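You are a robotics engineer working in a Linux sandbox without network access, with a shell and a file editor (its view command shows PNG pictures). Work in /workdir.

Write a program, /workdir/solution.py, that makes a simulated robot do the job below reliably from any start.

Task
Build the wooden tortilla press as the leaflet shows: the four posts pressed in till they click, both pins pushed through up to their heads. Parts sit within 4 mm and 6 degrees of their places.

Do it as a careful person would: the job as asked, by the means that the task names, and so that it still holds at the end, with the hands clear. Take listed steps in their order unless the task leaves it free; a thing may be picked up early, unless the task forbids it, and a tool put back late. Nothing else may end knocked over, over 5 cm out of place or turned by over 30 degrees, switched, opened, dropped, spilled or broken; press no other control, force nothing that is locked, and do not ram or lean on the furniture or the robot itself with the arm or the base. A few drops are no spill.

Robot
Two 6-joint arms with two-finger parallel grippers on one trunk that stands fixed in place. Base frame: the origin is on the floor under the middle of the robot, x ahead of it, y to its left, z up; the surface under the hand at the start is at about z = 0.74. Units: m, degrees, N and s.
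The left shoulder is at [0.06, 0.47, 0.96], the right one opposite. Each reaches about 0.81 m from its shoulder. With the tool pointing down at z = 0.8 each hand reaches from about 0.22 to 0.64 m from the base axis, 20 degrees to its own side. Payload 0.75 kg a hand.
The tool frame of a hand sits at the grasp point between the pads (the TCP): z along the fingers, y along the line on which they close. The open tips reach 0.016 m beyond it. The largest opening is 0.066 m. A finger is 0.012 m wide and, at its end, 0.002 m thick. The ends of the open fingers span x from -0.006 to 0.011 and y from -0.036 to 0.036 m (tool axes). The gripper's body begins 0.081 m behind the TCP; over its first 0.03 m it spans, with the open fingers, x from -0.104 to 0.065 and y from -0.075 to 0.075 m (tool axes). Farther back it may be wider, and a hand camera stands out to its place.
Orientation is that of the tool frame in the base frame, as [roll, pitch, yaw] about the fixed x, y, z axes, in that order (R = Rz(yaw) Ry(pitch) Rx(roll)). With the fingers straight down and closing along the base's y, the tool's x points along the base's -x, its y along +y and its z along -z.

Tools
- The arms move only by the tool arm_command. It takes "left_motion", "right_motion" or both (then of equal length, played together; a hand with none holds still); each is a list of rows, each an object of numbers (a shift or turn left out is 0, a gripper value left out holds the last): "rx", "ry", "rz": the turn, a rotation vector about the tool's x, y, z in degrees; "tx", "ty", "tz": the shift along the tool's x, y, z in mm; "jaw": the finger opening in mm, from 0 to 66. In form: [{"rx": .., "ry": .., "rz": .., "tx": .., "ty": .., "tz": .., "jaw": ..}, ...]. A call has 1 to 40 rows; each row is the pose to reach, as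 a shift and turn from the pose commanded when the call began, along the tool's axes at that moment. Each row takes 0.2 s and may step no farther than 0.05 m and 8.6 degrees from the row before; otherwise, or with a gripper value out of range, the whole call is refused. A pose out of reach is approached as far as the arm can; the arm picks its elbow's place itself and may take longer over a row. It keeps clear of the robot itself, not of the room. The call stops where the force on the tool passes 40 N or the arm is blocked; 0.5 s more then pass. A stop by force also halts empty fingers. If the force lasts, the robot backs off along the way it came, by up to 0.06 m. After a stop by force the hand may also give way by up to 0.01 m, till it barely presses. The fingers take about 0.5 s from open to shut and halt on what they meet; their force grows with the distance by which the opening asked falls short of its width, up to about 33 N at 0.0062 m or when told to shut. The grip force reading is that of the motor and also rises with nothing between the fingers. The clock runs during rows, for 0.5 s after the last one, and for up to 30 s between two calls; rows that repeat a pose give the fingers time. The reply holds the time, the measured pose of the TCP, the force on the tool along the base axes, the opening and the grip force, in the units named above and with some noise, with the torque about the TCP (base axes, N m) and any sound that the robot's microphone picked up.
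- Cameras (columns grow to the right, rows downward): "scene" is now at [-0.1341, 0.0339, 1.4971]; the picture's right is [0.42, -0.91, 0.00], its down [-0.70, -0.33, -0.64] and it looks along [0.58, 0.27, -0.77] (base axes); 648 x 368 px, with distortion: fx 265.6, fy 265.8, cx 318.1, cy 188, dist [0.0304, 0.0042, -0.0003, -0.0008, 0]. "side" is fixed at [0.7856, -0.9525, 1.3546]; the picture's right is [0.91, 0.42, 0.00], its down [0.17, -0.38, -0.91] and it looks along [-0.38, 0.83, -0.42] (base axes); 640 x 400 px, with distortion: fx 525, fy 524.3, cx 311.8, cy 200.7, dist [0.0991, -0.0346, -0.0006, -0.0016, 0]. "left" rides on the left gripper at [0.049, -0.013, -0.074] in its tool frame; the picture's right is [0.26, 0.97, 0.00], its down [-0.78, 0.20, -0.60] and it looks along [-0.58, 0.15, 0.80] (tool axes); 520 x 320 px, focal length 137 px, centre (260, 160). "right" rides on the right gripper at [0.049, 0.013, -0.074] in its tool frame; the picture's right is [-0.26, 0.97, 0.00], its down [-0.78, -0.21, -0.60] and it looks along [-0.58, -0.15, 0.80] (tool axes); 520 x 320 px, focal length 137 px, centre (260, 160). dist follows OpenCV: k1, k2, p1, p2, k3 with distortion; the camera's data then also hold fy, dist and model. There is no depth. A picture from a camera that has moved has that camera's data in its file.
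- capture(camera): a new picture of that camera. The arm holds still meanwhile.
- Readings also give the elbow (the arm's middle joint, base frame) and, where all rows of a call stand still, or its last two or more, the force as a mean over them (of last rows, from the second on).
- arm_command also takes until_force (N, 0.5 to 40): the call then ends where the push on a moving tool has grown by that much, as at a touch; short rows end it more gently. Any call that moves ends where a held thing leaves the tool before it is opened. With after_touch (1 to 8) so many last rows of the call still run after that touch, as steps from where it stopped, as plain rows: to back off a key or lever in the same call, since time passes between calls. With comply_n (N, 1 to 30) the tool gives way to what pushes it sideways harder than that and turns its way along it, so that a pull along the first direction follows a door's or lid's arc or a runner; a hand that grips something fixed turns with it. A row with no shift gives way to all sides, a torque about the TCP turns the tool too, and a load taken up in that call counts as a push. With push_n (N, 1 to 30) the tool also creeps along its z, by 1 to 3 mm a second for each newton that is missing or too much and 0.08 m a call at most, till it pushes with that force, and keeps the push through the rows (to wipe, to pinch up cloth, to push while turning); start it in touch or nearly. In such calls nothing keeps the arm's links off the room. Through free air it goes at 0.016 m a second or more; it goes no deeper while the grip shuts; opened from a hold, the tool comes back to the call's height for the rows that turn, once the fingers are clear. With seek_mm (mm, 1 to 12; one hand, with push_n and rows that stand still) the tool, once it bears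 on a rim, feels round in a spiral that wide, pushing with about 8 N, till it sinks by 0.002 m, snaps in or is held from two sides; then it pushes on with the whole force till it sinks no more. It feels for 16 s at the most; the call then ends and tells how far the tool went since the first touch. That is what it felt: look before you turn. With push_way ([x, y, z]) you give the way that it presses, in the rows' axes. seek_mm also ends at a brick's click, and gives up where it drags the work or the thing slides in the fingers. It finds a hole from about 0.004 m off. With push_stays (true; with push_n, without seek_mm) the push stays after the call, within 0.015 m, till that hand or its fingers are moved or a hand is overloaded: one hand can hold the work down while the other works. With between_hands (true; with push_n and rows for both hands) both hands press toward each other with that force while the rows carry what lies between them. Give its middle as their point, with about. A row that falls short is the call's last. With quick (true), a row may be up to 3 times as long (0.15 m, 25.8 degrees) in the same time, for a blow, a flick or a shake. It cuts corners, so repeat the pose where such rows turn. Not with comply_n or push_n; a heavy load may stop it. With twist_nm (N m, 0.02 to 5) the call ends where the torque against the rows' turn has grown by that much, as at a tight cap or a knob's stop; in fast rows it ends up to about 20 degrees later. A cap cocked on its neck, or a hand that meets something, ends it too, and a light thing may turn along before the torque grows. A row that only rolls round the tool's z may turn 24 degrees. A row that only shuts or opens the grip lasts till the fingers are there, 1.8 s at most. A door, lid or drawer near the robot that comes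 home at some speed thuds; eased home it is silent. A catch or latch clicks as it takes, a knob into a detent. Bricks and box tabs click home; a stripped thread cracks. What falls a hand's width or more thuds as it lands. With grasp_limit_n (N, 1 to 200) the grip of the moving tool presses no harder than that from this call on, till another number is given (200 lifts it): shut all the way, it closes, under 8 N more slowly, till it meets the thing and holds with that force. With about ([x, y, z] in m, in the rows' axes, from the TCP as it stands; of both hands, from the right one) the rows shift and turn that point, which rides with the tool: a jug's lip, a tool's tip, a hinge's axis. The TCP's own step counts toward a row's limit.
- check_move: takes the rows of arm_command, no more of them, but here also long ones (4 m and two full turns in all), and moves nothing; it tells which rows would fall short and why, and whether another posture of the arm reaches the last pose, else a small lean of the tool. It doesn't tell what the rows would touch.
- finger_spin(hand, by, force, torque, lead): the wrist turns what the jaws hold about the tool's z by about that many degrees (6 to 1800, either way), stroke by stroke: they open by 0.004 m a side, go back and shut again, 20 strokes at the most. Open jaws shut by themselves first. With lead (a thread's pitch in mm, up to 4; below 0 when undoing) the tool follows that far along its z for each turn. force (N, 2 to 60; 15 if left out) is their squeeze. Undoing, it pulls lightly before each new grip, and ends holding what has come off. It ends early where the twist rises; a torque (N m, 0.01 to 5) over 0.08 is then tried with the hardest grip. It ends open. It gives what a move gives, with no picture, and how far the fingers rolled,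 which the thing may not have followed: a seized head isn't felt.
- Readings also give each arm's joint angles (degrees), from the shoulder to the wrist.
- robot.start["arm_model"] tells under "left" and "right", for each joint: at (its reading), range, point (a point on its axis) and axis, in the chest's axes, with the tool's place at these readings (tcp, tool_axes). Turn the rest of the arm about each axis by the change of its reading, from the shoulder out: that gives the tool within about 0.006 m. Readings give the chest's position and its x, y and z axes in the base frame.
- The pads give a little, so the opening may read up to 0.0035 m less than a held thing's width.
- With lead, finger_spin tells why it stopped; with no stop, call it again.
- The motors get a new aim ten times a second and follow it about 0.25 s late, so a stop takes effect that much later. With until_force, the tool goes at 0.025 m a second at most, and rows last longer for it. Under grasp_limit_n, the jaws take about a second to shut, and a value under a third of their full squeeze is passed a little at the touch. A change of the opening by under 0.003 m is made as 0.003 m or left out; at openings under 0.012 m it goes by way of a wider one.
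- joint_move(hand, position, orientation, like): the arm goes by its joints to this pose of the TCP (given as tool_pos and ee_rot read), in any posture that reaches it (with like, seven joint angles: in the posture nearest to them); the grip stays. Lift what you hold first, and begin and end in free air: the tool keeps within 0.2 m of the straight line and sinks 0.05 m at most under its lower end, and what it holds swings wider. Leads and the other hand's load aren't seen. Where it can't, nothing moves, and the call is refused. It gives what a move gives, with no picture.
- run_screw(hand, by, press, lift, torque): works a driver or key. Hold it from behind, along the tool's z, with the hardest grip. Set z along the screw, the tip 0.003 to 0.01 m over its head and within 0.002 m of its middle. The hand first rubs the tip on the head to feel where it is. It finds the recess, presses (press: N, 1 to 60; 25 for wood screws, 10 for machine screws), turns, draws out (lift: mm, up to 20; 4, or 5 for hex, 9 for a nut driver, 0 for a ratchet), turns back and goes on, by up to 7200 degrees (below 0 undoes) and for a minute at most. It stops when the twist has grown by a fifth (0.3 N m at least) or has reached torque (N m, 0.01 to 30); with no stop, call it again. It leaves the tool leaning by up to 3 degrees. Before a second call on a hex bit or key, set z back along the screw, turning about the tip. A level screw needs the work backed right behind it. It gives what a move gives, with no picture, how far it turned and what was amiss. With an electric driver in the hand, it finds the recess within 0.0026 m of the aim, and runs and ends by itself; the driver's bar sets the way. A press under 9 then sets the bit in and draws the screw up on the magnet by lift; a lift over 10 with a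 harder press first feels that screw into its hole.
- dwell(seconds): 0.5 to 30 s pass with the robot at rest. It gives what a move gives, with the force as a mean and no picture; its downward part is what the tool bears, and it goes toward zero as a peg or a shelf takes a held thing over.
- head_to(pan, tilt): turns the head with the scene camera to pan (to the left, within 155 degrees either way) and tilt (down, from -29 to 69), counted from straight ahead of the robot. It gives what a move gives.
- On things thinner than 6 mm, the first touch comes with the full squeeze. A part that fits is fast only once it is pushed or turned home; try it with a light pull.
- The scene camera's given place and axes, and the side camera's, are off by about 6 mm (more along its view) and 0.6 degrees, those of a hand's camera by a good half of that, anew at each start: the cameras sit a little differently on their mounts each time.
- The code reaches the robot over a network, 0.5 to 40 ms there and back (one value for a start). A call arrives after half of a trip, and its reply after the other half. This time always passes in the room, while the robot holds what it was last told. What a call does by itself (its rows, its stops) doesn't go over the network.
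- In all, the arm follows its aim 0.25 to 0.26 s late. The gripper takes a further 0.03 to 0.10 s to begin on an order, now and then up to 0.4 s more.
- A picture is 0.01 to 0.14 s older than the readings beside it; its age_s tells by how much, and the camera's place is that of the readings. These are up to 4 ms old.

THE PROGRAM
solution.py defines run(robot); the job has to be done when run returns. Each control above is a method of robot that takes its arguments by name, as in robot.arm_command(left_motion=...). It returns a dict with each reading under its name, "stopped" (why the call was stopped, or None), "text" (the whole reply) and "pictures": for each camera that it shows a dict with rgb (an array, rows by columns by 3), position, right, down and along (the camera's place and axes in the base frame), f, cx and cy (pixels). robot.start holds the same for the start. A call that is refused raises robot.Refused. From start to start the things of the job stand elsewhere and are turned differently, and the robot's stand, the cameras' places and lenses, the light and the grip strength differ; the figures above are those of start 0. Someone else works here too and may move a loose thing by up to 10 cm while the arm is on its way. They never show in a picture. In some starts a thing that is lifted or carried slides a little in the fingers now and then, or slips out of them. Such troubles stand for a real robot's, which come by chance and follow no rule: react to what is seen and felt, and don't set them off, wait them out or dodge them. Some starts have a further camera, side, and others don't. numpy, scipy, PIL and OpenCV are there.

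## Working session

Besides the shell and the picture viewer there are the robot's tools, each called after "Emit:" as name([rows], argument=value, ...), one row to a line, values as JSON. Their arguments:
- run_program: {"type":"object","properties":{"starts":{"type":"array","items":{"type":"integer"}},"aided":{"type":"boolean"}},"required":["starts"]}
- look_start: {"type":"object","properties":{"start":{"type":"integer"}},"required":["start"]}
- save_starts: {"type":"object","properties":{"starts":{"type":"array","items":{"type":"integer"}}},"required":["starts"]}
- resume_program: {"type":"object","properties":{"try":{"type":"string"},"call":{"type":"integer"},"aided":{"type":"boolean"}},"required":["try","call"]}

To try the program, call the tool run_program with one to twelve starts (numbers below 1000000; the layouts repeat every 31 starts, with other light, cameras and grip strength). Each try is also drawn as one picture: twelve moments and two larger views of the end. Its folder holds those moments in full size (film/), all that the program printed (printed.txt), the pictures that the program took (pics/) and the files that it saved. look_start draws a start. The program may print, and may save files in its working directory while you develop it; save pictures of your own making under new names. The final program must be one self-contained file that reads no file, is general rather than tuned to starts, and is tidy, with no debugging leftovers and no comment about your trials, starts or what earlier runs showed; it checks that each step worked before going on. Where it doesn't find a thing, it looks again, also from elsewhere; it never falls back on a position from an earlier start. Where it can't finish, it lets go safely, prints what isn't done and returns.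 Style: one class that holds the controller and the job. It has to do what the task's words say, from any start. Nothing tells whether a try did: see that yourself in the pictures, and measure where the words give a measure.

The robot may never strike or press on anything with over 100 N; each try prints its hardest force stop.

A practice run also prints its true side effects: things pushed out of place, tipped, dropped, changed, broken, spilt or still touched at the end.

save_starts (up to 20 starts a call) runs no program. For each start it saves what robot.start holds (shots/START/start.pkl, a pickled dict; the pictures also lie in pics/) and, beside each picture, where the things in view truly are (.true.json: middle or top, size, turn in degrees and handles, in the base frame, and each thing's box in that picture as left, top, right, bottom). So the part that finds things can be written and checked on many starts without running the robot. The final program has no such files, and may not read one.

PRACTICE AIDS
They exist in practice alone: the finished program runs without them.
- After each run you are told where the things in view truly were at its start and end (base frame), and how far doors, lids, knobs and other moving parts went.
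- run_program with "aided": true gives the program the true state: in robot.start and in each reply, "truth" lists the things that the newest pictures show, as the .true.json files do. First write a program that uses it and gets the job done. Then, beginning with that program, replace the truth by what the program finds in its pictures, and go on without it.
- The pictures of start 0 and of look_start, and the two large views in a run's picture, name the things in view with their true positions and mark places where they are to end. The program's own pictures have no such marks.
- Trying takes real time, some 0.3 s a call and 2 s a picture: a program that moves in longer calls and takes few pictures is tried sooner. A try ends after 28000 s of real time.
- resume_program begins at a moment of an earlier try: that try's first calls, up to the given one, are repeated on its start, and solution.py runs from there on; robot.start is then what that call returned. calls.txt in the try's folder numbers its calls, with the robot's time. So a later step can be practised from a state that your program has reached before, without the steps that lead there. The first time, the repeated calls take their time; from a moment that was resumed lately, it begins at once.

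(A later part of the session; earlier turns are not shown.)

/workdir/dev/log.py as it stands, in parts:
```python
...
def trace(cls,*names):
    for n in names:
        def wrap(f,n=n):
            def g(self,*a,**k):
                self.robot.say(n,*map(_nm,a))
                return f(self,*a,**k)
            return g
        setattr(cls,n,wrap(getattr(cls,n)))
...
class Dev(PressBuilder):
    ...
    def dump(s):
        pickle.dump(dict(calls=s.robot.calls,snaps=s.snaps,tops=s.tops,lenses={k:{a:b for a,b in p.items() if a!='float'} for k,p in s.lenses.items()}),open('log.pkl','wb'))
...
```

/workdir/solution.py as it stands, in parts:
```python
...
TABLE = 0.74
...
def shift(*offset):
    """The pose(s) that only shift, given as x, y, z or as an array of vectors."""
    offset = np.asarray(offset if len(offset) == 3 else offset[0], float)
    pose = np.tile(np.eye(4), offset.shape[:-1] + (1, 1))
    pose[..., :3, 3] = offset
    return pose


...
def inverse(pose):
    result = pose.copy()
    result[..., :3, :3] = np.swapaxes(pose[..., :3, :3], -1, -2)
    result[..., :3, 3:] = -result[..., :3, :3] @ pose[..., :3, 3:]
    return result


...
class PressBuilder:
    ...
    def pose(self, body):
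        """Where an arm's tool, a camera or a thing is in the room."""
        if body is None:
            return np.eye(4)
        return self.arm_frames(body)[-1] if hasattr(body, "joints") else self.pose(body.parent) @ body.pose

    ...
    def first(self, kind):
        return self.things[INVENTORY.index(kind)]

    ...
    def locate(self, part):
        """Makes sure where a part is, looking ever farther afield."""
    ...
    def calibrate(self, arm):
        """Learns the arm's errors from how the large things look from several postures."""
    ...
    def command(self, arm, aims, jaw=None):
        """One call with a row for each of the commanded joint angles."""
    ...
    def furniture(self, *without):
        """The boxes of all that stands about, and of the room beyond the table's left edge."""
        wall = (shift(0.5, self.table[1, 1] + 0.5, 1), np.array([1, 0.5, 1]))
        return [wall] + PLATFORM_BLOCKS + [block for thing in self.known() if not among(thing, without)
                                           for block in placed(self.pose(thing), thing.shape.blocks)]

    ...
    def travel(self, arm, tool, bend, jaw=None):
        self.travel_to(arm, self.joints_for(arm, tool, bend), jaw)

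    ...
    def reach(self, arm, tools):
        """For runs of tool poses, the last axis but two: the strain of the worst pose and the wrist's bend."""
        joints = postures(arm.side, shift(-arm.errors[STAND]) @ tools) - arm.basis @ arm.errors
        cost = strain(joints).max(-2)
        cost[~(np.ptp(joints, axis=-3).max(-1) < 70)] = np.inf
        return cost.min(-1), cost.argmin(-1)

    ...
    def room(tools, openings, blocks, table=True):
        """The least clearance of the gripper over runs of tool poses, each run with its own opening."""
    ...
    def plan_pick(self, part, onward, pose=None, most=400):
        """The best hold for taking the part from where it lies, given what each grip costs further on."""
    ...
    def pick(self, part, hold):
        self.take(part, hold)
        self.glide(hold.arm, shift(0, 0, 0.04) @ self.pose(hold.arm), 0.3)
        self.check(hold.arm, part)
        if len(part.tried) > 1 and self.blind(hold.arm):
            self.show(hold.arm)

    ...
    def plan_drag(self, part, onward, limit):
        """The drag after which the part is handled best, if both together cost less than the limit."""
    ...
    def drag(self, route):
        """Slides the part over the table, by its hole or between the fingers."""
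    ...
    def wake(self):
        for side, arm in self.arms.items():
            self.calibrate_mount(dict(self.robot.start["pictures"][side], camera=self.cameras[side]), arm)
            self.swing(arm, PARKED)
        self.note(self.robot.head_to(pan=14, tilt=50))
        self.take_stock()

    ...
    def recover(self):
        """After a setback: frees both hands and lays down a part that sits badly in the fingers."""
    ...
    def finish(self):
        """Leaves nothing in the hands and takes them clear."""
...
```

```bash
cd /workdir && cat src/f_move.py; cat dev/e7.py dev/log.py dev/e6.py mkdev mk
```

```text
    # ------------------------------------------------------------ moving

    def joints_for(self, arm, tool, bend=None):
        """The joint readings at which the tool is truly at the pose, with the wrist bent as now unless told."""
        joints = postures(arm.side, shift(-arm.errors[STAND]) @ tool)
        joints = joints[int(arm.joints[4] + arm.errors[4] < 0) if bend is None else bend]
        if np.isnan(joints).any():
            raise Setback("a pose is out of reach")
        joints = joints - self.error_basis(arm, joints) @ arm.errors
        if not in_range(joints):
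            raise Setback("a pose is beyond a joint's range")
        return joints

    def command(self, arm, aims, jaw=None):
        """One call with a row for each of the commanded joint angles."""
        steps = inverse(chain(arm.side, arm.aim)[-1]) @ chain(arm.side, np.array(aims))[-1]
        rows = [dict(zip(("tx", "ty", "tz", "rx", "ry", "rz"), map(float, [*twist[:3] / MM, *np.degrees(twist[3:])])))
                for twist in map(to_twist, steps)]
        if jaw is not None:
            rows[0]["jaw"] = float(np.clip(jaw / MM, 0, 66))
        self.order(arm, aims[-1], self.robot.arm_command, **{arm.side + "_motion": rows})

    def order(self, arm, aim, control, **arguments):
        """Gives the robot an order that takes the arm's aim somewhere, and sees that it went well."""
        try:
            reply = self.note(control(**arguments))
        except self.robot.Refused as refusal:
            raise Setback(str(refusal)) from refusal
        arm.aim, part = aim, arm.held
        stopped = reply["stopped"] or "out of reach" in reply["text"] and "the arm fell short of its path"
        if stopped:
            arm.aim, arm.way, arm.stopped = arm.joints + arm.lag, np.zeros(6), True
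        if part and part.sure and arm.opening < arm.width - 5 * MM or part and arm.opening < 2.5 * MM:
            part.sure = False
            if arm.opening < 2.5 * MM:
                self.attach(part, None)
                arm.held = part.step = None
                part.pose[2, 3] -= max(self.middle(part)[2] - TABLE - 0.02, 0)
            raise Setback(f"the {part.kind} has slipped")
        if stopped:
            raise Setback(stopped)

    def play(self, arm, aims, pace=1.0, jaw=None):
        """Moves the aim along a path of joint angles, starting and ending gently."""
        aims = np.vstack([arm.aim, np.clip(aims, JOINT_RANGE[0] + 0.2, JOINT_RANGE[1] - 0.2)])
        aims = np.vstack([np.linspace(a, b, int(np.abs(b - a).max() / 2) + 2)[:-1] for a, b in zip(aims, aims[1:])]
                         + [aims[-1]])
        tools = chain(arm.side, aims)[-1]
        turns = Rotation.from_matrix((inverse(tools[:-1]) @ tools[1:])[:, :3, :3]).magnitude()
        effort = np.max([norm(np.diff(tools[:, :3, 3], axis=0), axis=1) / 0.04, np.degrees(turns) / 7.5,
                         np.abs(np.diff(aims, axis=0)).max(1) / 9], 0)
        effort = np.r_[0, np.cumsum(effort + 1e-9)] / pace
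        count = int(np.ceil(effort[-1])) + (effort[-1] > 0.5)
        marks = np.cumsum(np.r_[0.5, np.ones(max(count - 2, 0)), 0.5][:count])
        rows = np.array([np.interp(marks / marks[-1] * effort[-1], effort, each) for each in aims.T]).T
        for first in range(0, count, 22):
            self.command(arm, rows[first:first + 22], jaw)

    def bearing(self, arm, joints, push):
        """By how much the aim has to lead the soft joints to bear the load in the hand and to push with it."""
        frames = chain(arm.side, joints)
        if not arm.held:
            return joint_torques(frames, apply(frames[-1], TIP[None])[0], push) / STIFFNESS
        shape = arm.held.shape
        centre, lead = apply(frames[-1] @ arm.held.pose, np.array([shape.centre, shape.lead]))
        return (joint_torques(frames, centre, 9.81 * shape.mass * Z) + joint_torques(frames, lead, push)) / STIFFNESS

    def follow(self, arm, path, pace=1.0, jaw=None, push=None):
        """Moves along a path of joint readings, in free air or in touch and pushing with a force. The aim leads each
        joint by its sag and its friction; in free air both are learnt from how far the joint fell short."""
        aims, before, force = [], arm.joints, np.zeros(3) if push is None else push
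        for joints in path:
            moves = np.abs(joints - before) > 0.04
            way = np.where(moves, np.sign(joints - before), arm.way)
            if np.abs(joints - before).max() < 8 and (way != arm.way).any() and not force.any():
                aims.append(before + arm.lag + arm.play * way + self.bearing(arm, before, force))
            pushing = self.bearing(arm, joints, force) - self.bearing(arm, joints, 0 * force)
            arm.way = np.where(np.abs(pushing) > 0.4 * arm.play, np.sign(pushing), way)
            aims.append(joints + arm.lag + arm.play * arm.way + self.bearing(arm, joints, force))
            before = np.where(moves, joints, before)
        far = np.abs(path[-1] - arm.joints).max() > 15
        self.play(arm, aims, pace, jaw)
        if push is None:
            short = np.clip(telling(arm.side, arm.joints) @ (path[-1] - arm.joints), -1.5, 1.5)
            arm.lag = arm.lag + (0.6 if far else 0.35) * short
            arm.play = np.clip(arm.play + (0.04 if far else 0.12) * short * arm.way, 0.05, 1.0)

    def line(self, arm, tool):
        """The joint readings along the straight line from where the tool is to the pose."""
        start = self.pose(arm)
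        twist = to_twist(inverse(start) @ tool)
        count = int(max(norm(twist[:3]) / 0.015, np.degrees(norm(twist[3:])) / 4)) + 1
        path = np.array([self.joints_for(arm, start @ from_twist(twist * (i + 1) / count)) for i in range(count)])
        if np.abs(np.diff(np.vstack([arm.joints, path]), axis=0)).max() > 40:
            raise Setback("a joint would have to swing round")
        return path

    def glide(self, arm, tool, pace=0.5, **options):
        self.follow(arm, self.line(arm, tool), pace, **options)

    def settle(self, arm, tool, tolerance=1.0 * MM, point=TIP, tries=4, way=np.zeros(3)):
        """Brings the tool to the pose till its given point is within the tolerance, or thrice that along a way."""
        for _ in range(tries):
            miss = apply(self.pose(arm) - tool, point[None])[0]
            askew = norm(to_twist(inverse(tool) @ self.pose(arm))[3:])
            if norm(miss - way * (miss @ way) * 2 / 3) < tolerance and askew < tolerance / 0.07:
                return
            self.glide(arm, tool)
        if norm(apply(self.pose(arm) - tool, point[None])) > 0.012:
            raise Setback("the hand is held up")

    def relax(self, arm):
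        """Takes all push out of the arm where it stands."""
        arm.way = np.zeros(6)
        self.follow(arm, [arm.joints], 0.5, push=np.zeros(3))

    def set_jaw(self, arm, opening):
        self.command(arm, [arm.aim], opening)

    def swing(self, arm, joints):
        """Goes by the joints, which also makes the commanded pose known exactly."""
        tool, sense = chain(arm.side, joints)[-1], -1 if arm.side == "left" else 1
        arm.way, arm.stopped = np.zeros(6), False
        self.order(arm, joints, self.robot.joint_move, hand=arm.side, position=tool[:3, 3].tolist(),
                   orientation=Rotation.from_matrix(tool[:3, :3]).as_euler("xyz", degrees=True).tolist(),
                   like=np.insert(joints * [sense, 1, 1, sense, 1, sense], 2, 0).tolist())

    def obstacles(self, arm, *without):
        """The boxes that this arm has to keep clear of."""
        other = self.other(arm)
        frames = self.arm_frames(other)
        blocks = self.furniture(arm.held, *without) + placed(frames[-1], gripper_blocks(other.opening))
        return blocks + placed(frames[3], LIMB_BLOCKS) + placed(frames[1] @ turn(Y, ELBOW_SET), LIMB_BLOCKS)

    def furniture(self, *without):
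        """The boxes of all that stands about, and of the room beyond the table's left edge."""
        wall = (shift(0.5, self.table[1, 1] + 0.5, 1), np.array([1, 0.5, 1]))
        return [wall] + PLATFORM_BLOCKS + [block for thing in self.known() if not among(thing, without)
                                           for block in placed(self.pose(thing), thing.shape.blocks)]

    def path_room(self, arm, path, opening):
        """The clearance of the hand and its load at close steps along a path of joint readings."""
        steps = np.vstack([np.linspace(a, b, int(np.abs(b - a).max() / 1.5) + 2) for a, b in zip(path, path[1:])])
        frames = chain(arm.side, steps + arm.basis @ arm.errors)
        own = gripper_skin(opening)
        if arm.held:
            own = np.vstack([own, apply(arm.held.pose, arm.held.shape.skin)])
        points = np.hstack([apply(frames[-1], own), apply(frames[3], skin(LIMB_BLOCKS, 0.08))]) + arm.errors[STAND]
        room = np.minimum(distances(points, self.obstacles(arm), 0.04), points[..., 2] - TABLE).min(1)
        return room, apply(frames[-1], own)

    def raised(self, arm, joints, height):
        """The same posture with the hand higher, and nearer the shoulder if it has to be."""
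        tool = chain(arm.side, joints)[-1]
        inward = unit((SHOULDERS[arm.side] - tool[:3, 3]) * [1, 1, 0])
        for back in (0, 0.03, 0.08):
            result = postures(arm.side, shift(height * Z + back * inward) @ tool)[int(joints[4] < 0)]
            if np.abs(result - joints).max() < 50 and in_range(result):
                return result
        return joints - [0, height / 0.008, 0, 0, 0, 0]

    def travel(self, arm, tool, bend, jaw=None):
        self.travel_to(arm, self.joints_for(arm, tool, bend), jaw)

    def travel_to(self, arm, goal, jaw=None):
        """Goes to a posture on the lowest path that is clear."""
        opening = arm.opening if jaw is None else max(jaw, arm.opening)
        ends = self.path_room(arm, [arm.joints, goal], opening)[0][[0, -1]]
        best, best_room = None, -np.inf
        for height, tuck in ((0, 0), (0.03, 0), (0.06, 0), (0.1, 0), (0.15, 0), (0.06, 1), (0.12, 1), (0.22, 0)):
            path = [arm.joints, self.raised(arm, arm.joints, height), self.raised(arm, goal, height), goal]
            if tuck:
                path[2:2] = [np.r_[each[0], 0, 75, each[3:]] for each in path[1:3]]
            room, points = self.path_room(arm, path, opening)
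            run = np.r_[0, np.cumsum(norm(np.diff(points, axis=0), axis=2).max(1))]
            needed = np.minimum(0.022, np.minimum(ends[0] + 0.15 * run, ends[1] + 0.15 * (run[-1] - run)) - 0.003)
            if (room - needed).min() > best_room:
                best, best_room = path, (room - needed).min()
            if best_room >= 0:
                break
        if best_room < -0.012:
            raise Setback("no clear path")
        self.follow(arm, best[1:], 0.6 if arm.held and arm.held.shape.mass > 0.2 else 1.0, jaw)

    def park(self, arm):
        """Takes the hand aside, out of the other's way and out of the head's view."""
        if np.abs(arm.joints - PARKED).max() > 5:
            self.travel_to(arm, PARKED)


class Faulty(Dev):
    """practice only: lets parts fall shortly after the lift, and once believes the base elsewhere"""
    def __init__(s,robot):
        Dev.__init__(s,robot);F.rnd=np.random.default_rng(int(abs(sum(robot.start['left_tool_pos']))*1e6))
    def pick(s,part,hold):
        i=[k for k,t in enumerate(s.things) if t is part][0]
        if i not in F.seen and F.rnd.random()<(.35 if 'post' in part.kind else .7): F.due=int(F.rnd.integers(4,13))
        F.seen.add(i)
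        try: Dev.pick(s,part,hold)
        except Setback: F.due=None;raise
    def command(s,arm,aims,jaw=None):
        if F.due is not None and arm.held and jaw is None:
            if len(aims)>=F.due:
                k,F.due=F.due,None;Dev.command(s,arm,aims[:k]);s.say('INJECT drop',arm.held.kind,s.middle(arm.held)*1e3)
                Dev.command(s,arm,[arm.aim],arm.width+0.025);Dev.command(s,arm,[arm.aim],0);return
            F.due-=len(aims)
        Dev.command(s,arm,aims,jaw)
    def approach(s,arm,step):
        F.due=None
        if not F.moved and step.kind=='short post' and F.rnd.random()<.25:
            F.moved=True;d=turn(Z,F.rnd.random()*360)[:3,0]*F.rnd.uniform(.03,.1);s.base.pose=shift(d)@s.base.pose@turn(Z,F.rnd.uniform(-15,15));s.say('INJECT base shift',d*1e3)
        return Dev.approach(s,arm,step)
F=Record(due=None,seen=set(),moved=False)
trace(PressBuilder,'pick','hand_over','approach','enter','press','lower','slide','regrip','set_down','recover','locate','confirm','take_stock','calibrate','finish','release','withdraw','nudge','show','spot')
timed(PressBuilder,'plan_drag','onward','plan_pick','plan_handover','detect','study','inspect','set_down')
def run(robot):
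    try:
        b=Faulty(robot);b.build();b.say('END',[s.name for s in b.left_to_do()])
    except Exception: b.say('CRASH',traceback.format_exc());print('CRASH')
    b.dump()

class Logged:
    def __init__(s,robot):
        s.r=robot;s.start=robot.start;s.Refused=robot.Refused;s.n=0;s.t=robot.start.get('time',0);s.f=open('log.txt','w');s.calls=[];s.truth=[];s.last=robot.start
    def say(s,*a): print('%3d %5.0f'%(s.n,s.t),*a,file=s.f,flush=True)
    def __getattr__(s,name):
        def call(**kw):
            try: r=getattr(s.r,name)(**kw)
            except s.Refused as e: s.say('   !! refused',name,e);raise
            s.n+=1;s.t=r.get('time',s.t)
            if name=='capture': s.truth=r.get('truth') or []
            else: s.last=r
            s.calls.append((s.n,name,kw,{k:v for k,v in r.items() if k!='pictures'}))
            snd=[l for l in r['text'].split('\n') if any(w in l.lower() for w in('sound','heard','click','thud','note','seek','felt'))]
            if r.get('stopped') or snd: s.say('   !!',name,r.get('stopped'),snd)
            return r
        return call
def _nm(x): return getattr(x,'side',None) or getattr(x,'name',None) or getattr(x,'kind',None) or getattr(getattr(x,'arm',0),'side',None) or ''
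def trace(cls,*names):
    for n in names:
        def wrap(f,n=n):
            def g(self,*a,**k):
                self.robot.say(n,*map(_nm,a))
                return f(self,*a,**k)
            return g
        setattr(cls,n,wrap(getattr(cls,n)))
def timed(cls,*names):
    for n in names:
        def wrap(f,n=n):
            def g(self,*a,**k):
                t=time.process_time();r=f(self,*a,**k);t=time.process_time()-t
                if t>3: self.robot.say('     cpu',n,'%.1f'%t)
                return r
            return g
        setattr(cls,n,wrap(getattr(cls,n)))
class Dev(PressBuilder):
    def __init__(s,robot):
        s.snaps={};s.tops={};s.res=[];PressBuilder.__init__(s,Logged(robot));s.say=s.robot.say
    def err(s,t): return '[%.0fmm %.0fd]'%truth_error(s,t,s.robot.truth) if s.robot.truth else ''
    def photograph(s,name):
        p=PressBuilder.photograph(s,name);s.snaps[s.robot.n]=(state(s),[],name);return p
    def study(s,picture,focus=()):
        name=[k for k,c in s.cameras.items() if c is picture['camera']][0]
        s.snaps[s.robot.n]=(state(s),[i for i,t in enumerate(s.things) if among(t,focus)],name)
        s.res=[];PressBuilder.study(s,picture,focus);s.say('  look',name,' '.join(s.res))
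    def sight(s,picture,thing,in_focus,guess=None):
        r=PressBuilder.sight(s,picture,thing,in_focus,guess)
        if in_focus or (r and r.count>40 and not thing.seen): s.res.append('%s%s:%s'%('*' if in_focus else '',thing.kind.replace(' ','_'),'%.2f/%d'%(r.share,r.count)+('(%.1fmm %.1fd)'%(norm(r.twist[:3])*1e3,np.degrees(norm(r.twist[3:]))) if in_focus else '') if r else 'none')+(s.err(thing) if not thing.seen else ''))
        return r
    def detect(s,picture,thing,near=None):
        r=PressBuilder.detect(s,picture,thing,near);s.say('  detect',thing.kind,'%.2f'%r,s.middle(thing)*1e3 if r else '',s.err(thing) if r else '');return r
    def settle(s,arm,tool,tolerance=1.0*MM,point=TIP,tries=4,way=np.zeros(3)):
        n=s.robot.n;r=PressBuilder.settle(s,arm,tool,tolerance,point,tries,way);m=inverse(tool)@s.pose(arm)
        if s.robot.n-n>=tries and norm(apply(m,point[None])-point)>2*tolerance: s.say('  settle',s.robot.n-n,'calls miss',(apply(m,point[None])-point)[0]*1e3,np.degrees(to_twist(m)[3:]))
        return r
    def close_on(s,arm,part,hold):
        s.say('  close: miss',to_twist(inverse(hold.grip)@s.relative(arm,part)[0])*[1e3,1e3,1e3,57,57,57],'grip at',hold.grip[:3,3]*1e3,'z',hold.grip[:3,2].round(1),'w',hold.width,'cost %.1f'%hold.cost)
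        PressBuilder.close_on(s,arm,part,hold);s.say('  closed %.1f'%(arm.opening*1e3),s.robot.last[arm.side+'_grip_force'])
    def drag(s,route):
        s.say('drag',route.part.kind,route.hold.arm.side,'clutch' if route.hold.opening else 'hook','from',s.middle(route.part)*1e3,'by',route.first*1e3,'whole',route.whole*1e3,'cost %.1f'%route.cost)
        PressBuilder.drag(s,route);s.say('  dragged to',s.middle(route.part)*1e3)
    def where(s,step,part):
        like=s.likeness(step,part)[0]
        return 'off %s rot %s'%(s.offset(step,part)*1e3,np.degrees(to_twist(step.place@like@inverse(s.relative(part,s.host(step))[0]))[3:])*-1)
    def true_where(s,step,part):
        B=[t for t in s.robot.truth if t['name']=='press base'];T=[t for t in s.robot.truth if NAMES.get(t['name'])==part.kind]
        if not B or not T: return ''
        T=min(T,key=lambda t:norm(t['centre']-s.middle(part)));P=truth_poses(B[0])[1][0]
        return 'mid est %s true %s yaw %.0f tilt %.0f base %s %s'%(apply(s.relative(part,s.base)[0],part.shape.model.middle[None])[0]*1e3,apply(inverse(P),np.array([T['centre']]))[0]*1e3,(T['yaw']-B[0]['yaw']+90)%180-90,T['tilt'],B[0]['centre'][:2],B[0]['yaw'])
    def advance(s,job,back,force=0.0,aside=np.zeros(3),straight=True):
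        PressBuilder.advance(s,job,back,force,aside,straight);a=job.arm
        s.say('  adv to %.0f F%.0f:'%(back*1e3,force),s.where(job.step,job.part),'F',s.pose(s.base)[:3,:3].T@np.array(s.robot.last[a.side+'_wrist_force']),'w %.1f'%(a.opening*1e3))
    def observe(s,job):
        PressBuilder.observe(s,job);s.say('    ',s.true_where(job.step,job.part))
    def appraise(s,step,part):
        try: PressBuilder.appraise(s,step,part)
        finally: s.say('appraised',step.name,part.done,s.where(step,part),s.true_where(step,part))
    def attempt(s,step,troubled):
        s.tops[s.robot.n]=(state(s),str(troubled or ''));s.dump();s.say('ATTEMPT',step.name)
        r=PressBuilder.attempt(s,step,troubled)
        if r and not isinstance(r,Setback): s.say('CRASH',''.join(traceback.format_exception(r)))
        if r: s.say('SETBACK',r,'@',' > '.join(f.name for f in traceback.extract_tb(r.__traceback__) if f.name not in('g','attempt')))
        return r
    def dump(s):
        pickle.dump(dict(calls=s.robot.calls,snaps=s.snaps,tops=s.tops,lenses={k:{a:b for a,b in p.items() if a!='float'} for k,p in s.lenses.items()}),open('log.pkl','wb'))
def resumed(robot):
    """a Dev at the ATTEMPT call of the run named in tmp/resume.txt (or in tmp/resume_<time>.txt), or None"""
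    if 'arm_model' in robot.start and robot.start.get('time',1)==0: return None
    best=None
    for line in open('/workdir/tmp/resume.txt').read().strip().split('\n'):
        run,n=line.split();n=int(n);L=pickle.load(open(f'/workdir/runs/{run}/log.pkl','rb'));c=[c[3] for c in L['calls'] if c[0]<=n and 'time' in c[3]][-1]
        d=abs(c['time']-robot.start.get('time',c['time']))
        if not best or d<best[0]: best=(d,run,n,L)
    d,run,n,L=best
    st=pickle.load(open('/workdir/shots/0/start.pkl','rb'));st['pictures']=L['lenses']
    b=Dev(Record(start=st,Refused=robot.Refused));b.robot.r=robot;restore(b,L['tops'][n][0] if n in L['tops'] else L['snaps'][n][0]);b.robot.n=n
    b.robot.calls=[c for c in L['calls'] if c[0]<=n];b.robot.last=[c[3] for c in b.robot.calls if c[1]!='capture'][-1];b.robot.truth=robot.start.get('truth',[])
    b.robot.first=L['tops'][n][1] if n in L['tops'] else ''
    b.say('resumed',run,n,d);return b

trace(PressBuilder,'pick','hand_over','approach','enter','press','lower','slide','regrip','set_down','recover','locate','confirm','take_stock','calibrate','finish','release','withdraw','nudge','show','spot')
timed(PressBuilder,'plan_drag','onward','plan_pick','plan_handover','detect','study','inspect','set_down')
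def run(robot):
    b=resumed(robot)
    try:
        if b and b.robot.first:
            try: b.recover()
            except Setback as e: b.say('SETBACK in first recover',e)
        b=b or Dev(robot);b.build();b.say('END',[s.name for s in b.left_to_do()])
    except Exception: b.say('CRASH',traceback.format_exc());print('CRASH')
    b.dump()
#!/bin/bash
cd /workdir; ./mk dev/truth.py dev/snap.py dev/log.py ${1:-dev/e6.py}
#!/bin/bash
# ./mk [dev files...] : builds solution.py
cd /workdir; cat $(ls src/*.py | LC_ALL=C sort) "$@" > solution.py
```

```bash
cd /workdir && ls runs/033_start324/pics | wc -l; ./py tmp/pics.py 033_start324 480 532; sed -n 175,280p src/a_geom.py; grep -n "" runs/033_start324/calls.txt | sed -n 355,402p | cut -c1-120
```

```text
546
269 269
COLOURS = dict(table=(205, 165, 115), brown=(180, 108, 70), green=(70, 170, 70), red=(235, 65, 65),
               yellow=(250, 215, 60), pine=(245, 215, 155), beech=(225, 188, 122), hole=(45, 25, 18),
               pine_hole=(110, 75, 40), green_hole=(18, 45, 16), red_hole=(70, 14, 12),
               black=(45, 42, 45), steel=(240, 235, 228), robot=(35, 33, 35),
               green_dot=(90, 200, 90), red_dot=(240, 90, 90), paper=(235, 235, 235))


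def box(x0, x1, y0, y1, z0, z1):
    return [(x, y, z) for x in (x0, x1) for y in (y0, y1) for z in (z0, z1)]


def arc(u, v, radius, start=0, end=360, pieces=16):
    angles = np.radians(np.linspace(start, end, pieces + 1))
    return list(zip(u + radius * np.cos(angles), v + radius * np.sin(angles)))


def along_y(profile, *ys):
    return [(x, y, z) for x, z in profile for y in ys]


def make_solid(corners, colour):
    """A convex solid with its planes and with samples of its edges: place, way, both normals, length."""
    corners = np.unique(np.round(np.array(corners, float) * MM, 7), axis=0)
    hull = ConvexHull(corners)
    planes = hull.equations[np.unique(np.round(hull.equations, 4), axis=0, return_index=True)[1]]
    samples = []
    for i, face in enumerate(hull.simplices):
        for k, j in enumerate(hull.neighbors[i]):
            normals = hull.equations[[i, j], :3]
            a, b = corners[np.delete(face, k)]
            length = norm(b - a)
            if j > i and normals[0] @ normals[1] < 0.9995 and length > 1.2 * MM:
                count = int(np.clip(round(length / (1.5 * MM)), 1, 100))
                samples += [np.r_[a + (b - a) * (n + 0.5) / count, (b - a) / length, normals.ravel(), length / count]
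                            for n in range(count)]
    return Record(corners=corners, planes=planes, colour=COLOURS[colour], edges=np.array(samples),
                  faces=corners[hull.simplices], normals=hull.equations[:, :3])


def make_model(*parts, creases=True):
    """What a camera sees of a thing: a set of coloured convex solids, with or without the edges within a colour."""
    solids = [make_solid(*part) for part in parts]
    most = max(len(solid.planes) for solid in solids)
    corners = np.vstack([solid.corners for solid in solids])
    middle = (corners.min(0) + corners.max(0)) / 2
    return Record(planes=np.array([solid.planes[np.arange(most) % len(solid.planes)] for solid in solids]),
                  colours=np.array([solid.colour for solid in solids], float),
                  edges=np.vstack([solid.edges for solid in solids]),
                  owner=np.concatenate([[i] * len(solid.edges) for i, solid in enumerate(solids)]),
                  corners=corners, middle=middle, radius=norm(corners - middle, axis=1).max(), creases=creases,
                  solids=solids)


def surface(model):
    """Points spread over the outside of a model, with their normals, their solids and the area of each."""
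    faces, normals = (np.vstack([getattr(solid, name) for solid in model.solids]) for name in ("faces", "normals"))
    owners = np.concatenate([[i] * len(solid.faces) for i, solid in enumerate(model.solids)])
    areas = np.cumsum(norm(np.cross(faces[:, 1] - faces[:, 0], faces[:, 2] - faces[:, 0]), axis=1) / 2)
    count = max(400, int(areas[-1] / 0.014 ** 2))
    index = np.searchsorted(areas, (np.arange(count) + 0.5) / count * areas[-1])
    points = np.einsum("nk,nkc->nc", np.random.default_rng(0).dirichlet(np.ones(3), count), faces[index])
    beyond = model.planes[..., :3] @ (points + 1e-5 * normals[index]).T + model.planes[..., 3:]
    outside = (beyond.max(1) > 0).all(0)
    return Record(points=points[outside], normals=normals[index][outside], solids=owners[index][outside],
                  area=areas[-1] / count)


def make_blocks(*bounds):
    """What a thing takes up: boxes, each as its pose and half sizes."""
    return [(shift(np.reshape(b, (3, 2)).mean(1) * MM), np.diff(np.reshape(b, (3, 2))).ravel() * MM / 2)
            for b in bounds]


def skin(blocks, step):
    """Points on the faces of boxes."""
    points = []
    for pose, half in blocks:
        grid = np.stack(np.meshgrid(*[np.linspace(-1, 1, int(np.ceil(2 * h / step)) + 1) for h in half]), -1)
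        grid = grid.reshape(-1, 3)
        points.append(apply(pose, grid[np.abs(grid).max(1) == 1] * half))
    return np.vstack(points)


def placed(pose, blocks):
    return [(pose @ own, half) for own, half in blocks]


def distances(points, blocks, limit=0.03):
    """Each point's distance from the nearest box, negative inside, and at most the limit."""
    flat = points.reshape(-1, 3).astype(np.float32)
    result = np.full(len(flat), limit, np.float32)
    if len(flat):
        columns = np.ascontiguousarray(flat.T)
        low, high = columns.min(1), columns.max(1)
        for pose, half in blocks:
            middle, extent = pose[:3, 3], np.abs(pose[:3, :3]) @ half + limit
            if (middle + extent > low).all() and (middle - extent < high).all():
                near = np.flatnonzero(np.logical_and.reduce(
                    [np.abs(columns[i] - np.float32(middle[i])) < extent[i] for i in range(3)]))
                beyond = np.abs(pose[:3, :3].T @ (columns[:, near] - middle[:, None])) - half[:, None]
                gap = norm(np.maximum(beyond, 0), axis=0) + np.minimum(beyond.max(0), 0)
                result[near] = np.minimum(result[near], gap)
    return result.reshape(points.shape[:-1])

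355:355 476.7 s capture
356:356 478.0 s arm_command
357:357 478.0 s capture
358:358 478.9 s arm_command
359:359 480.0 s arm_command
360:360 480.7 s arm_command
361:361 481.6 s arm_command
362:362 483.3 s arm_command
363:363 483.3 s capture
364:364 485.8 s arm_command
365:365 486.5 s arm_command
366:366 487.2 s arm_command
367:367 487.9 s arm_command
368:368 488.9 s arm_command
369:369 489.6 s joint_move
370:370 491.2 s arm_command
371:371 491.2 s capture
372:372 493.1 s arm_command
373:373 493.1 s capture
374:374 496.1 s arm_command
375:375 496.1 s capture
376:376 502.3 s arm_command
377:377 504.4 s arm_command
378:378 504.4 s capture
379:379 505.7 s arm_command
380:380 505.7 s capture
381:381 506.6 s arm_command
382:382 507.9 s arm_command
383:383 508.6 s arm_command
384:384 509.5 s arm_command
385:385 511.2 s arm_command
386:386 511.2 s capture
387:387 514.1 s arm_command
388:388 514.1 s capture
389:389 515.4 s arm_command
390:390 515.4 s capture
391:391 516.3 s arm_command
392:392 517.4 s arm_command
393:393 517.4 s capture
394:394 518.8 s arm_command
395:395 519.7 s arm_command
396:396 520.6 s arm_command
397:397 522.1 s arm_command
398:398 526.2 s arm_command
399:399 529.4 s arm_command
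400:400 529.4 s capture
401:401 534.0 s arm_command
402:402 534.0 s capture
```

View /workdir/tmp/m.png

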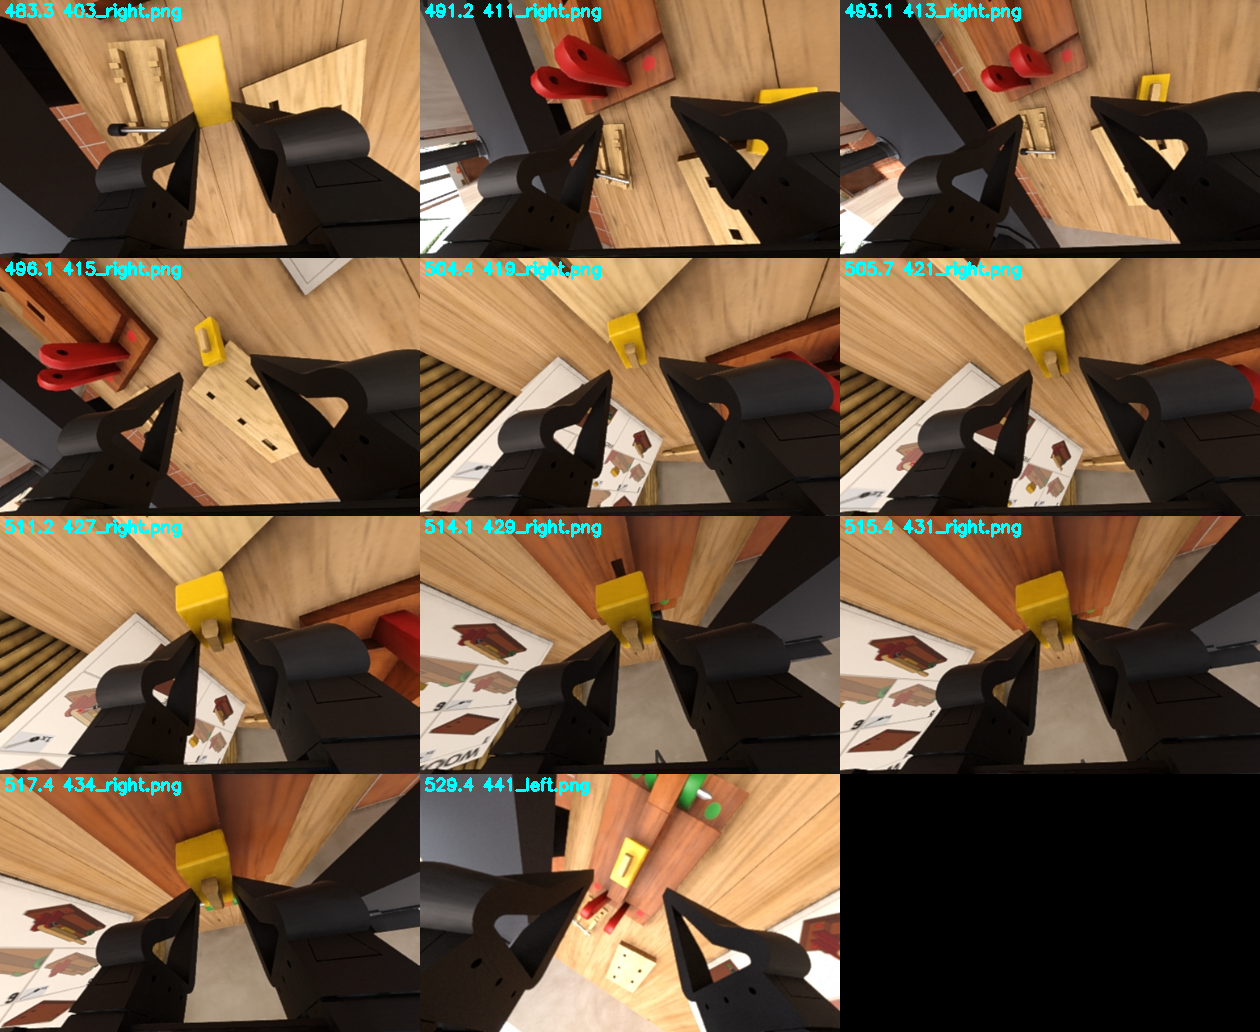

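```bash
cd /workdir && cat dev/load.py dev/truth.py dev/snap.py dev/view.py dev/sub.py; ls runs | tail -30 | tr '\n' ' '; cat runs/033_start324/pics/415_right.json; ls runs/033_start324/pics | grep -i true | head; cat runs/033_start324/printed.txt; df -h /workdir | tail -1
```

```text
import glob,pickle,json,time
exec(''.join(open(f).read() for f in sorted(glob.glob('/workdir/src/*.py')))+open('/workdir/dev/truth.py').read())
np.set_printoptions(suppress=True,precision=2,linewidth=200)
def shot(s):
    st=pickle.load(open(f'/workdir/shots/{s}/start.pkl','rb'))
    tr=[x for f in glob.glob(f'/workdir/shots/{s}/pics/*.true.json') for x in json.load(open(f))['things']]
    b=PressBuilder(Record(start=st));init_truth(b,tr,st['pictures']);return b,st,tr

NAMES={'press base':'base','top plate':'plate','pressure block':'block','press lever':'lever','steel pin':'pin','short post':'short post','tall post':'tall post','slotted board':'board','pin rest':'rest','leaflet':'leaflet'}
def truth_poses(t):
    k=NAMES[t['name']];m=SHAPES[k].model;out=[]
    tl=t['tilt'] if k!='pin' else 0
    for ax,sg in (((X,1),(X,-1),(Y,1),(Y,-1)) if tl>3 else ((X,0),)):
        R=turn(Z,t['yaw'])@turn(ax,sg*tl)
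        mid=m.middle if k!='leaflet' else np.array([0,0,.133])
        out.append(shift(np.array(t['centre'])-R[:3,:3]@mid)@R)
    return k,out
def level_cov(pose,mid,mm,deg):
    A=adjoint(inverse(pose)@shift(apply(pose,mid[None])[0]));return A@spread(mm,deg)@A.T
def init_truth(b,truth,pics):
    uniq={}
    for t in truth: uniq[(t['name'],tuple(t['centre']))]=t
    for t in uniq.values():
        if t['name'] not in NAMES: continue
        k,P=truth_poses(t)
        if k!='block' or t['tilt']==90: P=[p for p in P if abs(apply(p,SHAPES[k].model.corners)[:,2].min()-t['foot_top_z'][0])<.004] or P
        th=[x for x in b.things if x.kind==k and not x.found][0];th.found=True;th.alts=P;th.done=False
        b.put(th,None,P[0],level_cov(P[0],SHAPES[k].model.middle,(2,2,.4),(.3,.3,1.5) if k in('base','board','plate','leaflet') else (1.5,1.5,2)))
    for n,p in pics.items():
        if n!='scene': continue
        p=dict(p,camera=b.cameras[n]);p['camera'].parent.pose=stated_pose(p)
        for th in b.known():
            if len(th.alts)>1:
                sc=[]
                for a in th.alts:
                    th.pose=a;r=fit(p,b.pose(p['camera']),b.scene(th),0,b.doubt(th,p['camera']));sc.append(r.share*min(r.count,30) if r else 0)
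                th.sc=getattr(th,'sc',0)+np.array(sc);th.pose=th.alts[int(np.argmax(th.sc))]
                b.put(th,None,th.pose,level_cov(th.pose,th.shape.model.middle,(2,2,.4),(1.5,1.5,2)))
def truth_error(b,th,truth,pose=None):
    """(mm, deg) from the nearest true thing of its kind, symmetry allowed"""
    P=b.pose(th) if pose is None else pose;best=(999,999);mid=th.shape.model.middle[None] if th.kind!='leaflet' else np.array([[0,0,.133]])
    for t in truth:
        if NAMES.get(t['name'])!=th.kind: continue
        d=norm(apply(P,mid)[0]-t['centre'])*1e3
        a=min(np.degrees(norm(to_twist(inverse(Q@S)@P)[3:])) for Q in truth_poses(t)[1] for S in (th.shape.symmetries if th.kind!='rest' else turn(Z,np.array([0,180]))))
        if d+a<sum(best): best=(d,a)
    return best

import pickle,time,traceback,copy,io,zlib
np.set_printoptions(suppress=True,precision=1,linewidth=220)
def state(b):
    ids={id(v):('shape',k) for k,v in SHAPES.items()};ids.update({id(s):('step',s.name) for s in STEPS})
    class P(pickle.Pickler):
        def persistent_id(s,o): return ids.get(id(o))
    d={k:v for k,v in vars(b).items() if k not in('robot','lenses','snaps','say','res','tops')};d['covariance']=np.triu(d['covariance']).astype(np.float32)
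    f=io.BytesIO();P(f).dump(d);return zlib.compress(f.getvalue(),1)
def restore(b,S):
    class U(pickle.Unpickler):
        def persistent_load(s,p): return SHAPES[p[1]] if p[0]=='shape' else [x for x in STEPS if x.name==p[1]][0]
    d=U(io.BytesIO(zlib.decompress(S))).load();c=d['covariance'].astype(float);d['covariance']=c+np.triu(c,1).T
    for a in d['arms'].values():
        for k,v in vars(b.arms[a.side]).items(): vars(a).setdefault(k,v)
    for t,u in zip(d['things'],b.things):
        for k,v in vars(u).items(): vars(t).setdefault(k,v)
    vars(b).update(d)
import sys,os
from dev.load import *
from PIL import Image
exec(open('/workdir/dev/snap.py').read())
from dev.mont import mont
_c={}
def runlog(run):
    if run not in _c: _c[run]=pickle.load(open(f'/workdir/runs/{run}/log.pkl','rb'))
    return _c[run]
def loadpic(run,n,cam):
    caps=[c[0] for c in runlog(run)['calls'] if c[1]=='capture' and c[2]['camera']==cam];fs=sorted(glob.glob(f'/workdir/runs/{run}/pics/*_{cam}.png'),key=lambda f:int(os.path.basename(f).split('_')[0]))
    f=fs[len(fs)-len(caps):][caps.index(n)][:-4] if n else fs[0][:-4];j=json.load(open(f+'.json'));p=dict(j);p['rgb']=np.array(Image.open(f+'.png').convert('RGB'));return p
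def at(run,n):
    L=runlog(run);S,foc,cam=L['snaps'][n];s=int(run.split('start')[1])%31
    st=pickle.load(open(f'/workdir/shots/{s}/start.pkl','rb'));st['pictures']=L['lenses']
    b=PressBuilder(Record(start=st));restore(b,S);p=loadpic(run,n,cam);p['camera']=b.cameras[cam];return b,p,[b.things[i] for i in foc]
def top(run,n):
    L=runlog(run);st=pickle.load(open('/workdir/shots/0/start.pkl','rb'));st['pictures']=L['lenses']
    b=PressBuilder(Record(start=st));restore(b,L['tops'][n][0] if n in L['tops'] else L['snaps'][n][0]);return b
def truth_at(run,n): return [c[3].get('truth',[]) for c in runlog(run)['calls'] if c[0]<=n and c[1]=='capture'][-1]
def overlay(b,p,things=None,f=3,crop=None,pad=25):
    im=cv2.resize(p['rgb'][...,::-1],None,fx=f,fy=f,interpolation=cv2.INTER_CUBIC);px=[]
    for t in things or b.known():
        e=outline(p,b.pose(p['camera']),b.scene(t),0)
        if len(e.pixels)<2: continue
        d,s=match(p,e,1.5);px+=list(e.pixels)
        for u,dd,ss in zip(e.pixels,d,s):
            col=(255,0,0) if ss<.035 else (0,255,0) if abs(dd)<.8 else (255,0,255)
            cv2.circle(im,tuple(np.round(((u+.5)*f-.5)*8).astype(int)),8,col,-1,cv2.LINE_AA,3)
    if crop:
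        m=(np.min(px,0)+np.max(px,0))/2 if px else np.array([260,100]);x0=int(np.clip(m[0]-crop[0]/2,0,im.shape[1]/f-crop[0])*f);y0=int(np.clip(m[1]-crop[1]/2,0,im.shape[0]/f-crop[1])*f)
        im=im[y0:y0+crop[1]*f,x0:x0+crop[0]*f]
    return im
if __name__=='__main__':
    # run:n[:kind] ...
    ims=[];f=int(os.environ.get('F',3));W=os.environ.get('W','170,130');crop=tuple(map(int,W.split(','))) if W!='0' else None
    for a in sys.argv[1:]:
        run,n,*k=a.split(':');b,p,foc=at(run,int(n));b.study(p,foc)
        th=[t for t in b.known() if t.kind.replace(' ','_') in k] if k and k!=['all'] else None if k else foc
        if k and len(k)==2 and k[1].isdigit(): th=[th[int(k[1])]]
        ims.append(overlay(b,p,th,f,crop))
    mont(ims,int(os.environ.get('N',3)),labels=sys.argv[1:])
import re,glob
def _files(f): return [('/workdir/'+f)] if f else sorted(glob.glob('/workdir/src/*.py'))
def sub(a,b,f=None,all=False):
    fs=[x for x in _files(f) if a in open(x).read()];assert len(fs)==1 or (all and fs),(a,fs)
    for x in fs:
        s=open(x).read();assert all or s.count(a)==1,('multi',a);open(x,'w').write(s.replace(a,b))
def redef(name,new,f=None):
    """replace a method or function by name"""
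    fs=[x for x in _files(f) if re.search(r'^(    )?def '+name+r'\(',open(x).read(),re.M)];assert len(fs)==1,(name,fs)
    s=open(fs[0]).read()
    m=re.search(r'^    def '+name+r'\(.*?(?=^    (def |@|# ---)|^\S|\Z)',s,re.S|re.M) or re.search(r'^def '+name+r'\(.*?(?=^[^\s]|\Z)',s,re.S|re.M)
    old=m.group(0);tail=old[len(old.rstrip('\n')):]
    open(fs[0],'w').write(s[:m.start()]+(new.strip('\n')+tail if new.strip() else '')+s[m.end():])
031_start191 031_start197 031_start199 031_start203 031_start207 031_start210 032_start310 032_start311 032_start312 032_start313 032_start314 032_start315 032_start316 032_start317 032_start318 032_start319 032_start320 032_start321 033_start322 033_start323 033_start324 033_start325 033_start326 033_start327 033_start328 033_start329 033_start330 033_start331 033_start332 033_start333 {"position": [0.5542, -0.1383, 0.9282], "right": [0.6367, -0.719, -0.2785], "down": [-0.614, -0.6913, 0.381], "along": [-0.4664, -0.0717, -0.8817], "f": 136.8, "cx": 260.0, "cy": 160.0, "age_s": 0.04}Setback at the red post 1: tall post not where expected.
Setback at the pressure block: the block has slipped.
Setback at the lever: stopped in row 4 (left hand): the force on the tool passed its limit at 42 N (the readings are from after the stop); the commanded pose is now the measured one.
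Setback at the lever: stopped in row 7 (left hand): the force on the tool passed its limit at 52 N (the readings are from after the stop); the commanded pose is now the measured one.
Setback at the lever: a pose is out of reach.
Setback at the lever: the lever has not stayed in its place.
Setback at the lever: the lever is nowhere to be seen.
Setback at the lever: the lever is nowhere to be seen.
Setback at the lever: the lever is nowhere to be seen.
Setback at the lever: lever not where expected.
Not done: lever, pin of the lever.
/dev/vda        252G  4.4G   77G   6% /
```

```bash
cd /workdir && cat > dev/e8.py <<'EOF'

class Dropper(Dev):
    """practice only: drops one kind of part again and again, and finds it anew"""
    def drill(s,kind,times):
        rnd=np.random.default_rng(int(abs(sum(s.robot.start['left_tool_pos']))*1e6))
        s.wake()
        for arm in s.arms.values(): s.calibrate(arm)
        part=s.first(kind);troubled=False
        for k in range(times):
            s.dump();s.say('ROUND',k)
            try:
                if troubled: s.recover()
                troubled=False
                s.locate(part);s.say('LOCATED',s.err(part),'z',s.pose(part)[:3,2].round(2),[(t['tilt'],t['foot_top_z']) for t in s.robot.truth if NAMES.get(t['name'])==kind])
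                part.tried=[];part.drags=0
                zero={side:part.shape.weakness for side in s.arms}
                hold=s.plan_pick(part,zero)
                if not np.isfinite(hold.cost):
                    route=s.plan_drag(part,zero,30)
                    if not route: s.say('NO PICK');break
                    s.drag(route);continue
                s.pick(part,hold);arm=hold.arm
                n=3000;R=shift(np.c_[rnd.uniform(.3,.55,n),rnd.uniform(-.1,.45,n),TABLE+rnd.uniform(.07,.2,n)])
                R[:,:3,:3]=Rotation.random(n,random_state=int(rnd.integers(1e6))).as_matrix()
                tools=R@inverse(part.pose);cost,bends=s.reach(arm,tools[:,None])
                ok=np.flatnonzero((cost<3)&(tools[:,2,2]<0.1))[:200];ok=ok[s.room(tools[ok,None],np.full(len(ok),.066),s.furniture(part))>.012]
                i=ok[np.argmin(R[ok,2,2]+rnd.random(len(ok))*(0.3 if k%2 else 3))]
                s.travel(arm,tools[i],bends[i]);s.say('INJECT drop',R[i,:3,3]*1e3,'z',R[i,:3,2].round(2))
                Dev.command(s,arm,[arm.aim],arm.width+0.025);Dev.command(s,arm,[arm.aim],0)
            except Setback as e: s.say('SETBACK',e);troubled=True
trace(PressBuilder,'pick','hand_over','approach','enter','press','lower','slide','regrip','set_down','recover','locate','confirm','take_stock','calibrate','finish','release','withdraw','nudge','show','spot')
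def run(robot):
    try:
        b=Dropper(robot);b.drill('block',9);b.finish();b.say('END')
    except Exception: b.say('CRASH',traceback.format_exc());print('CRASH')
    b.dump()
EOF
./mkdev dev/e8.py && ./py -c "import solution"
```

```text
(no output)
```

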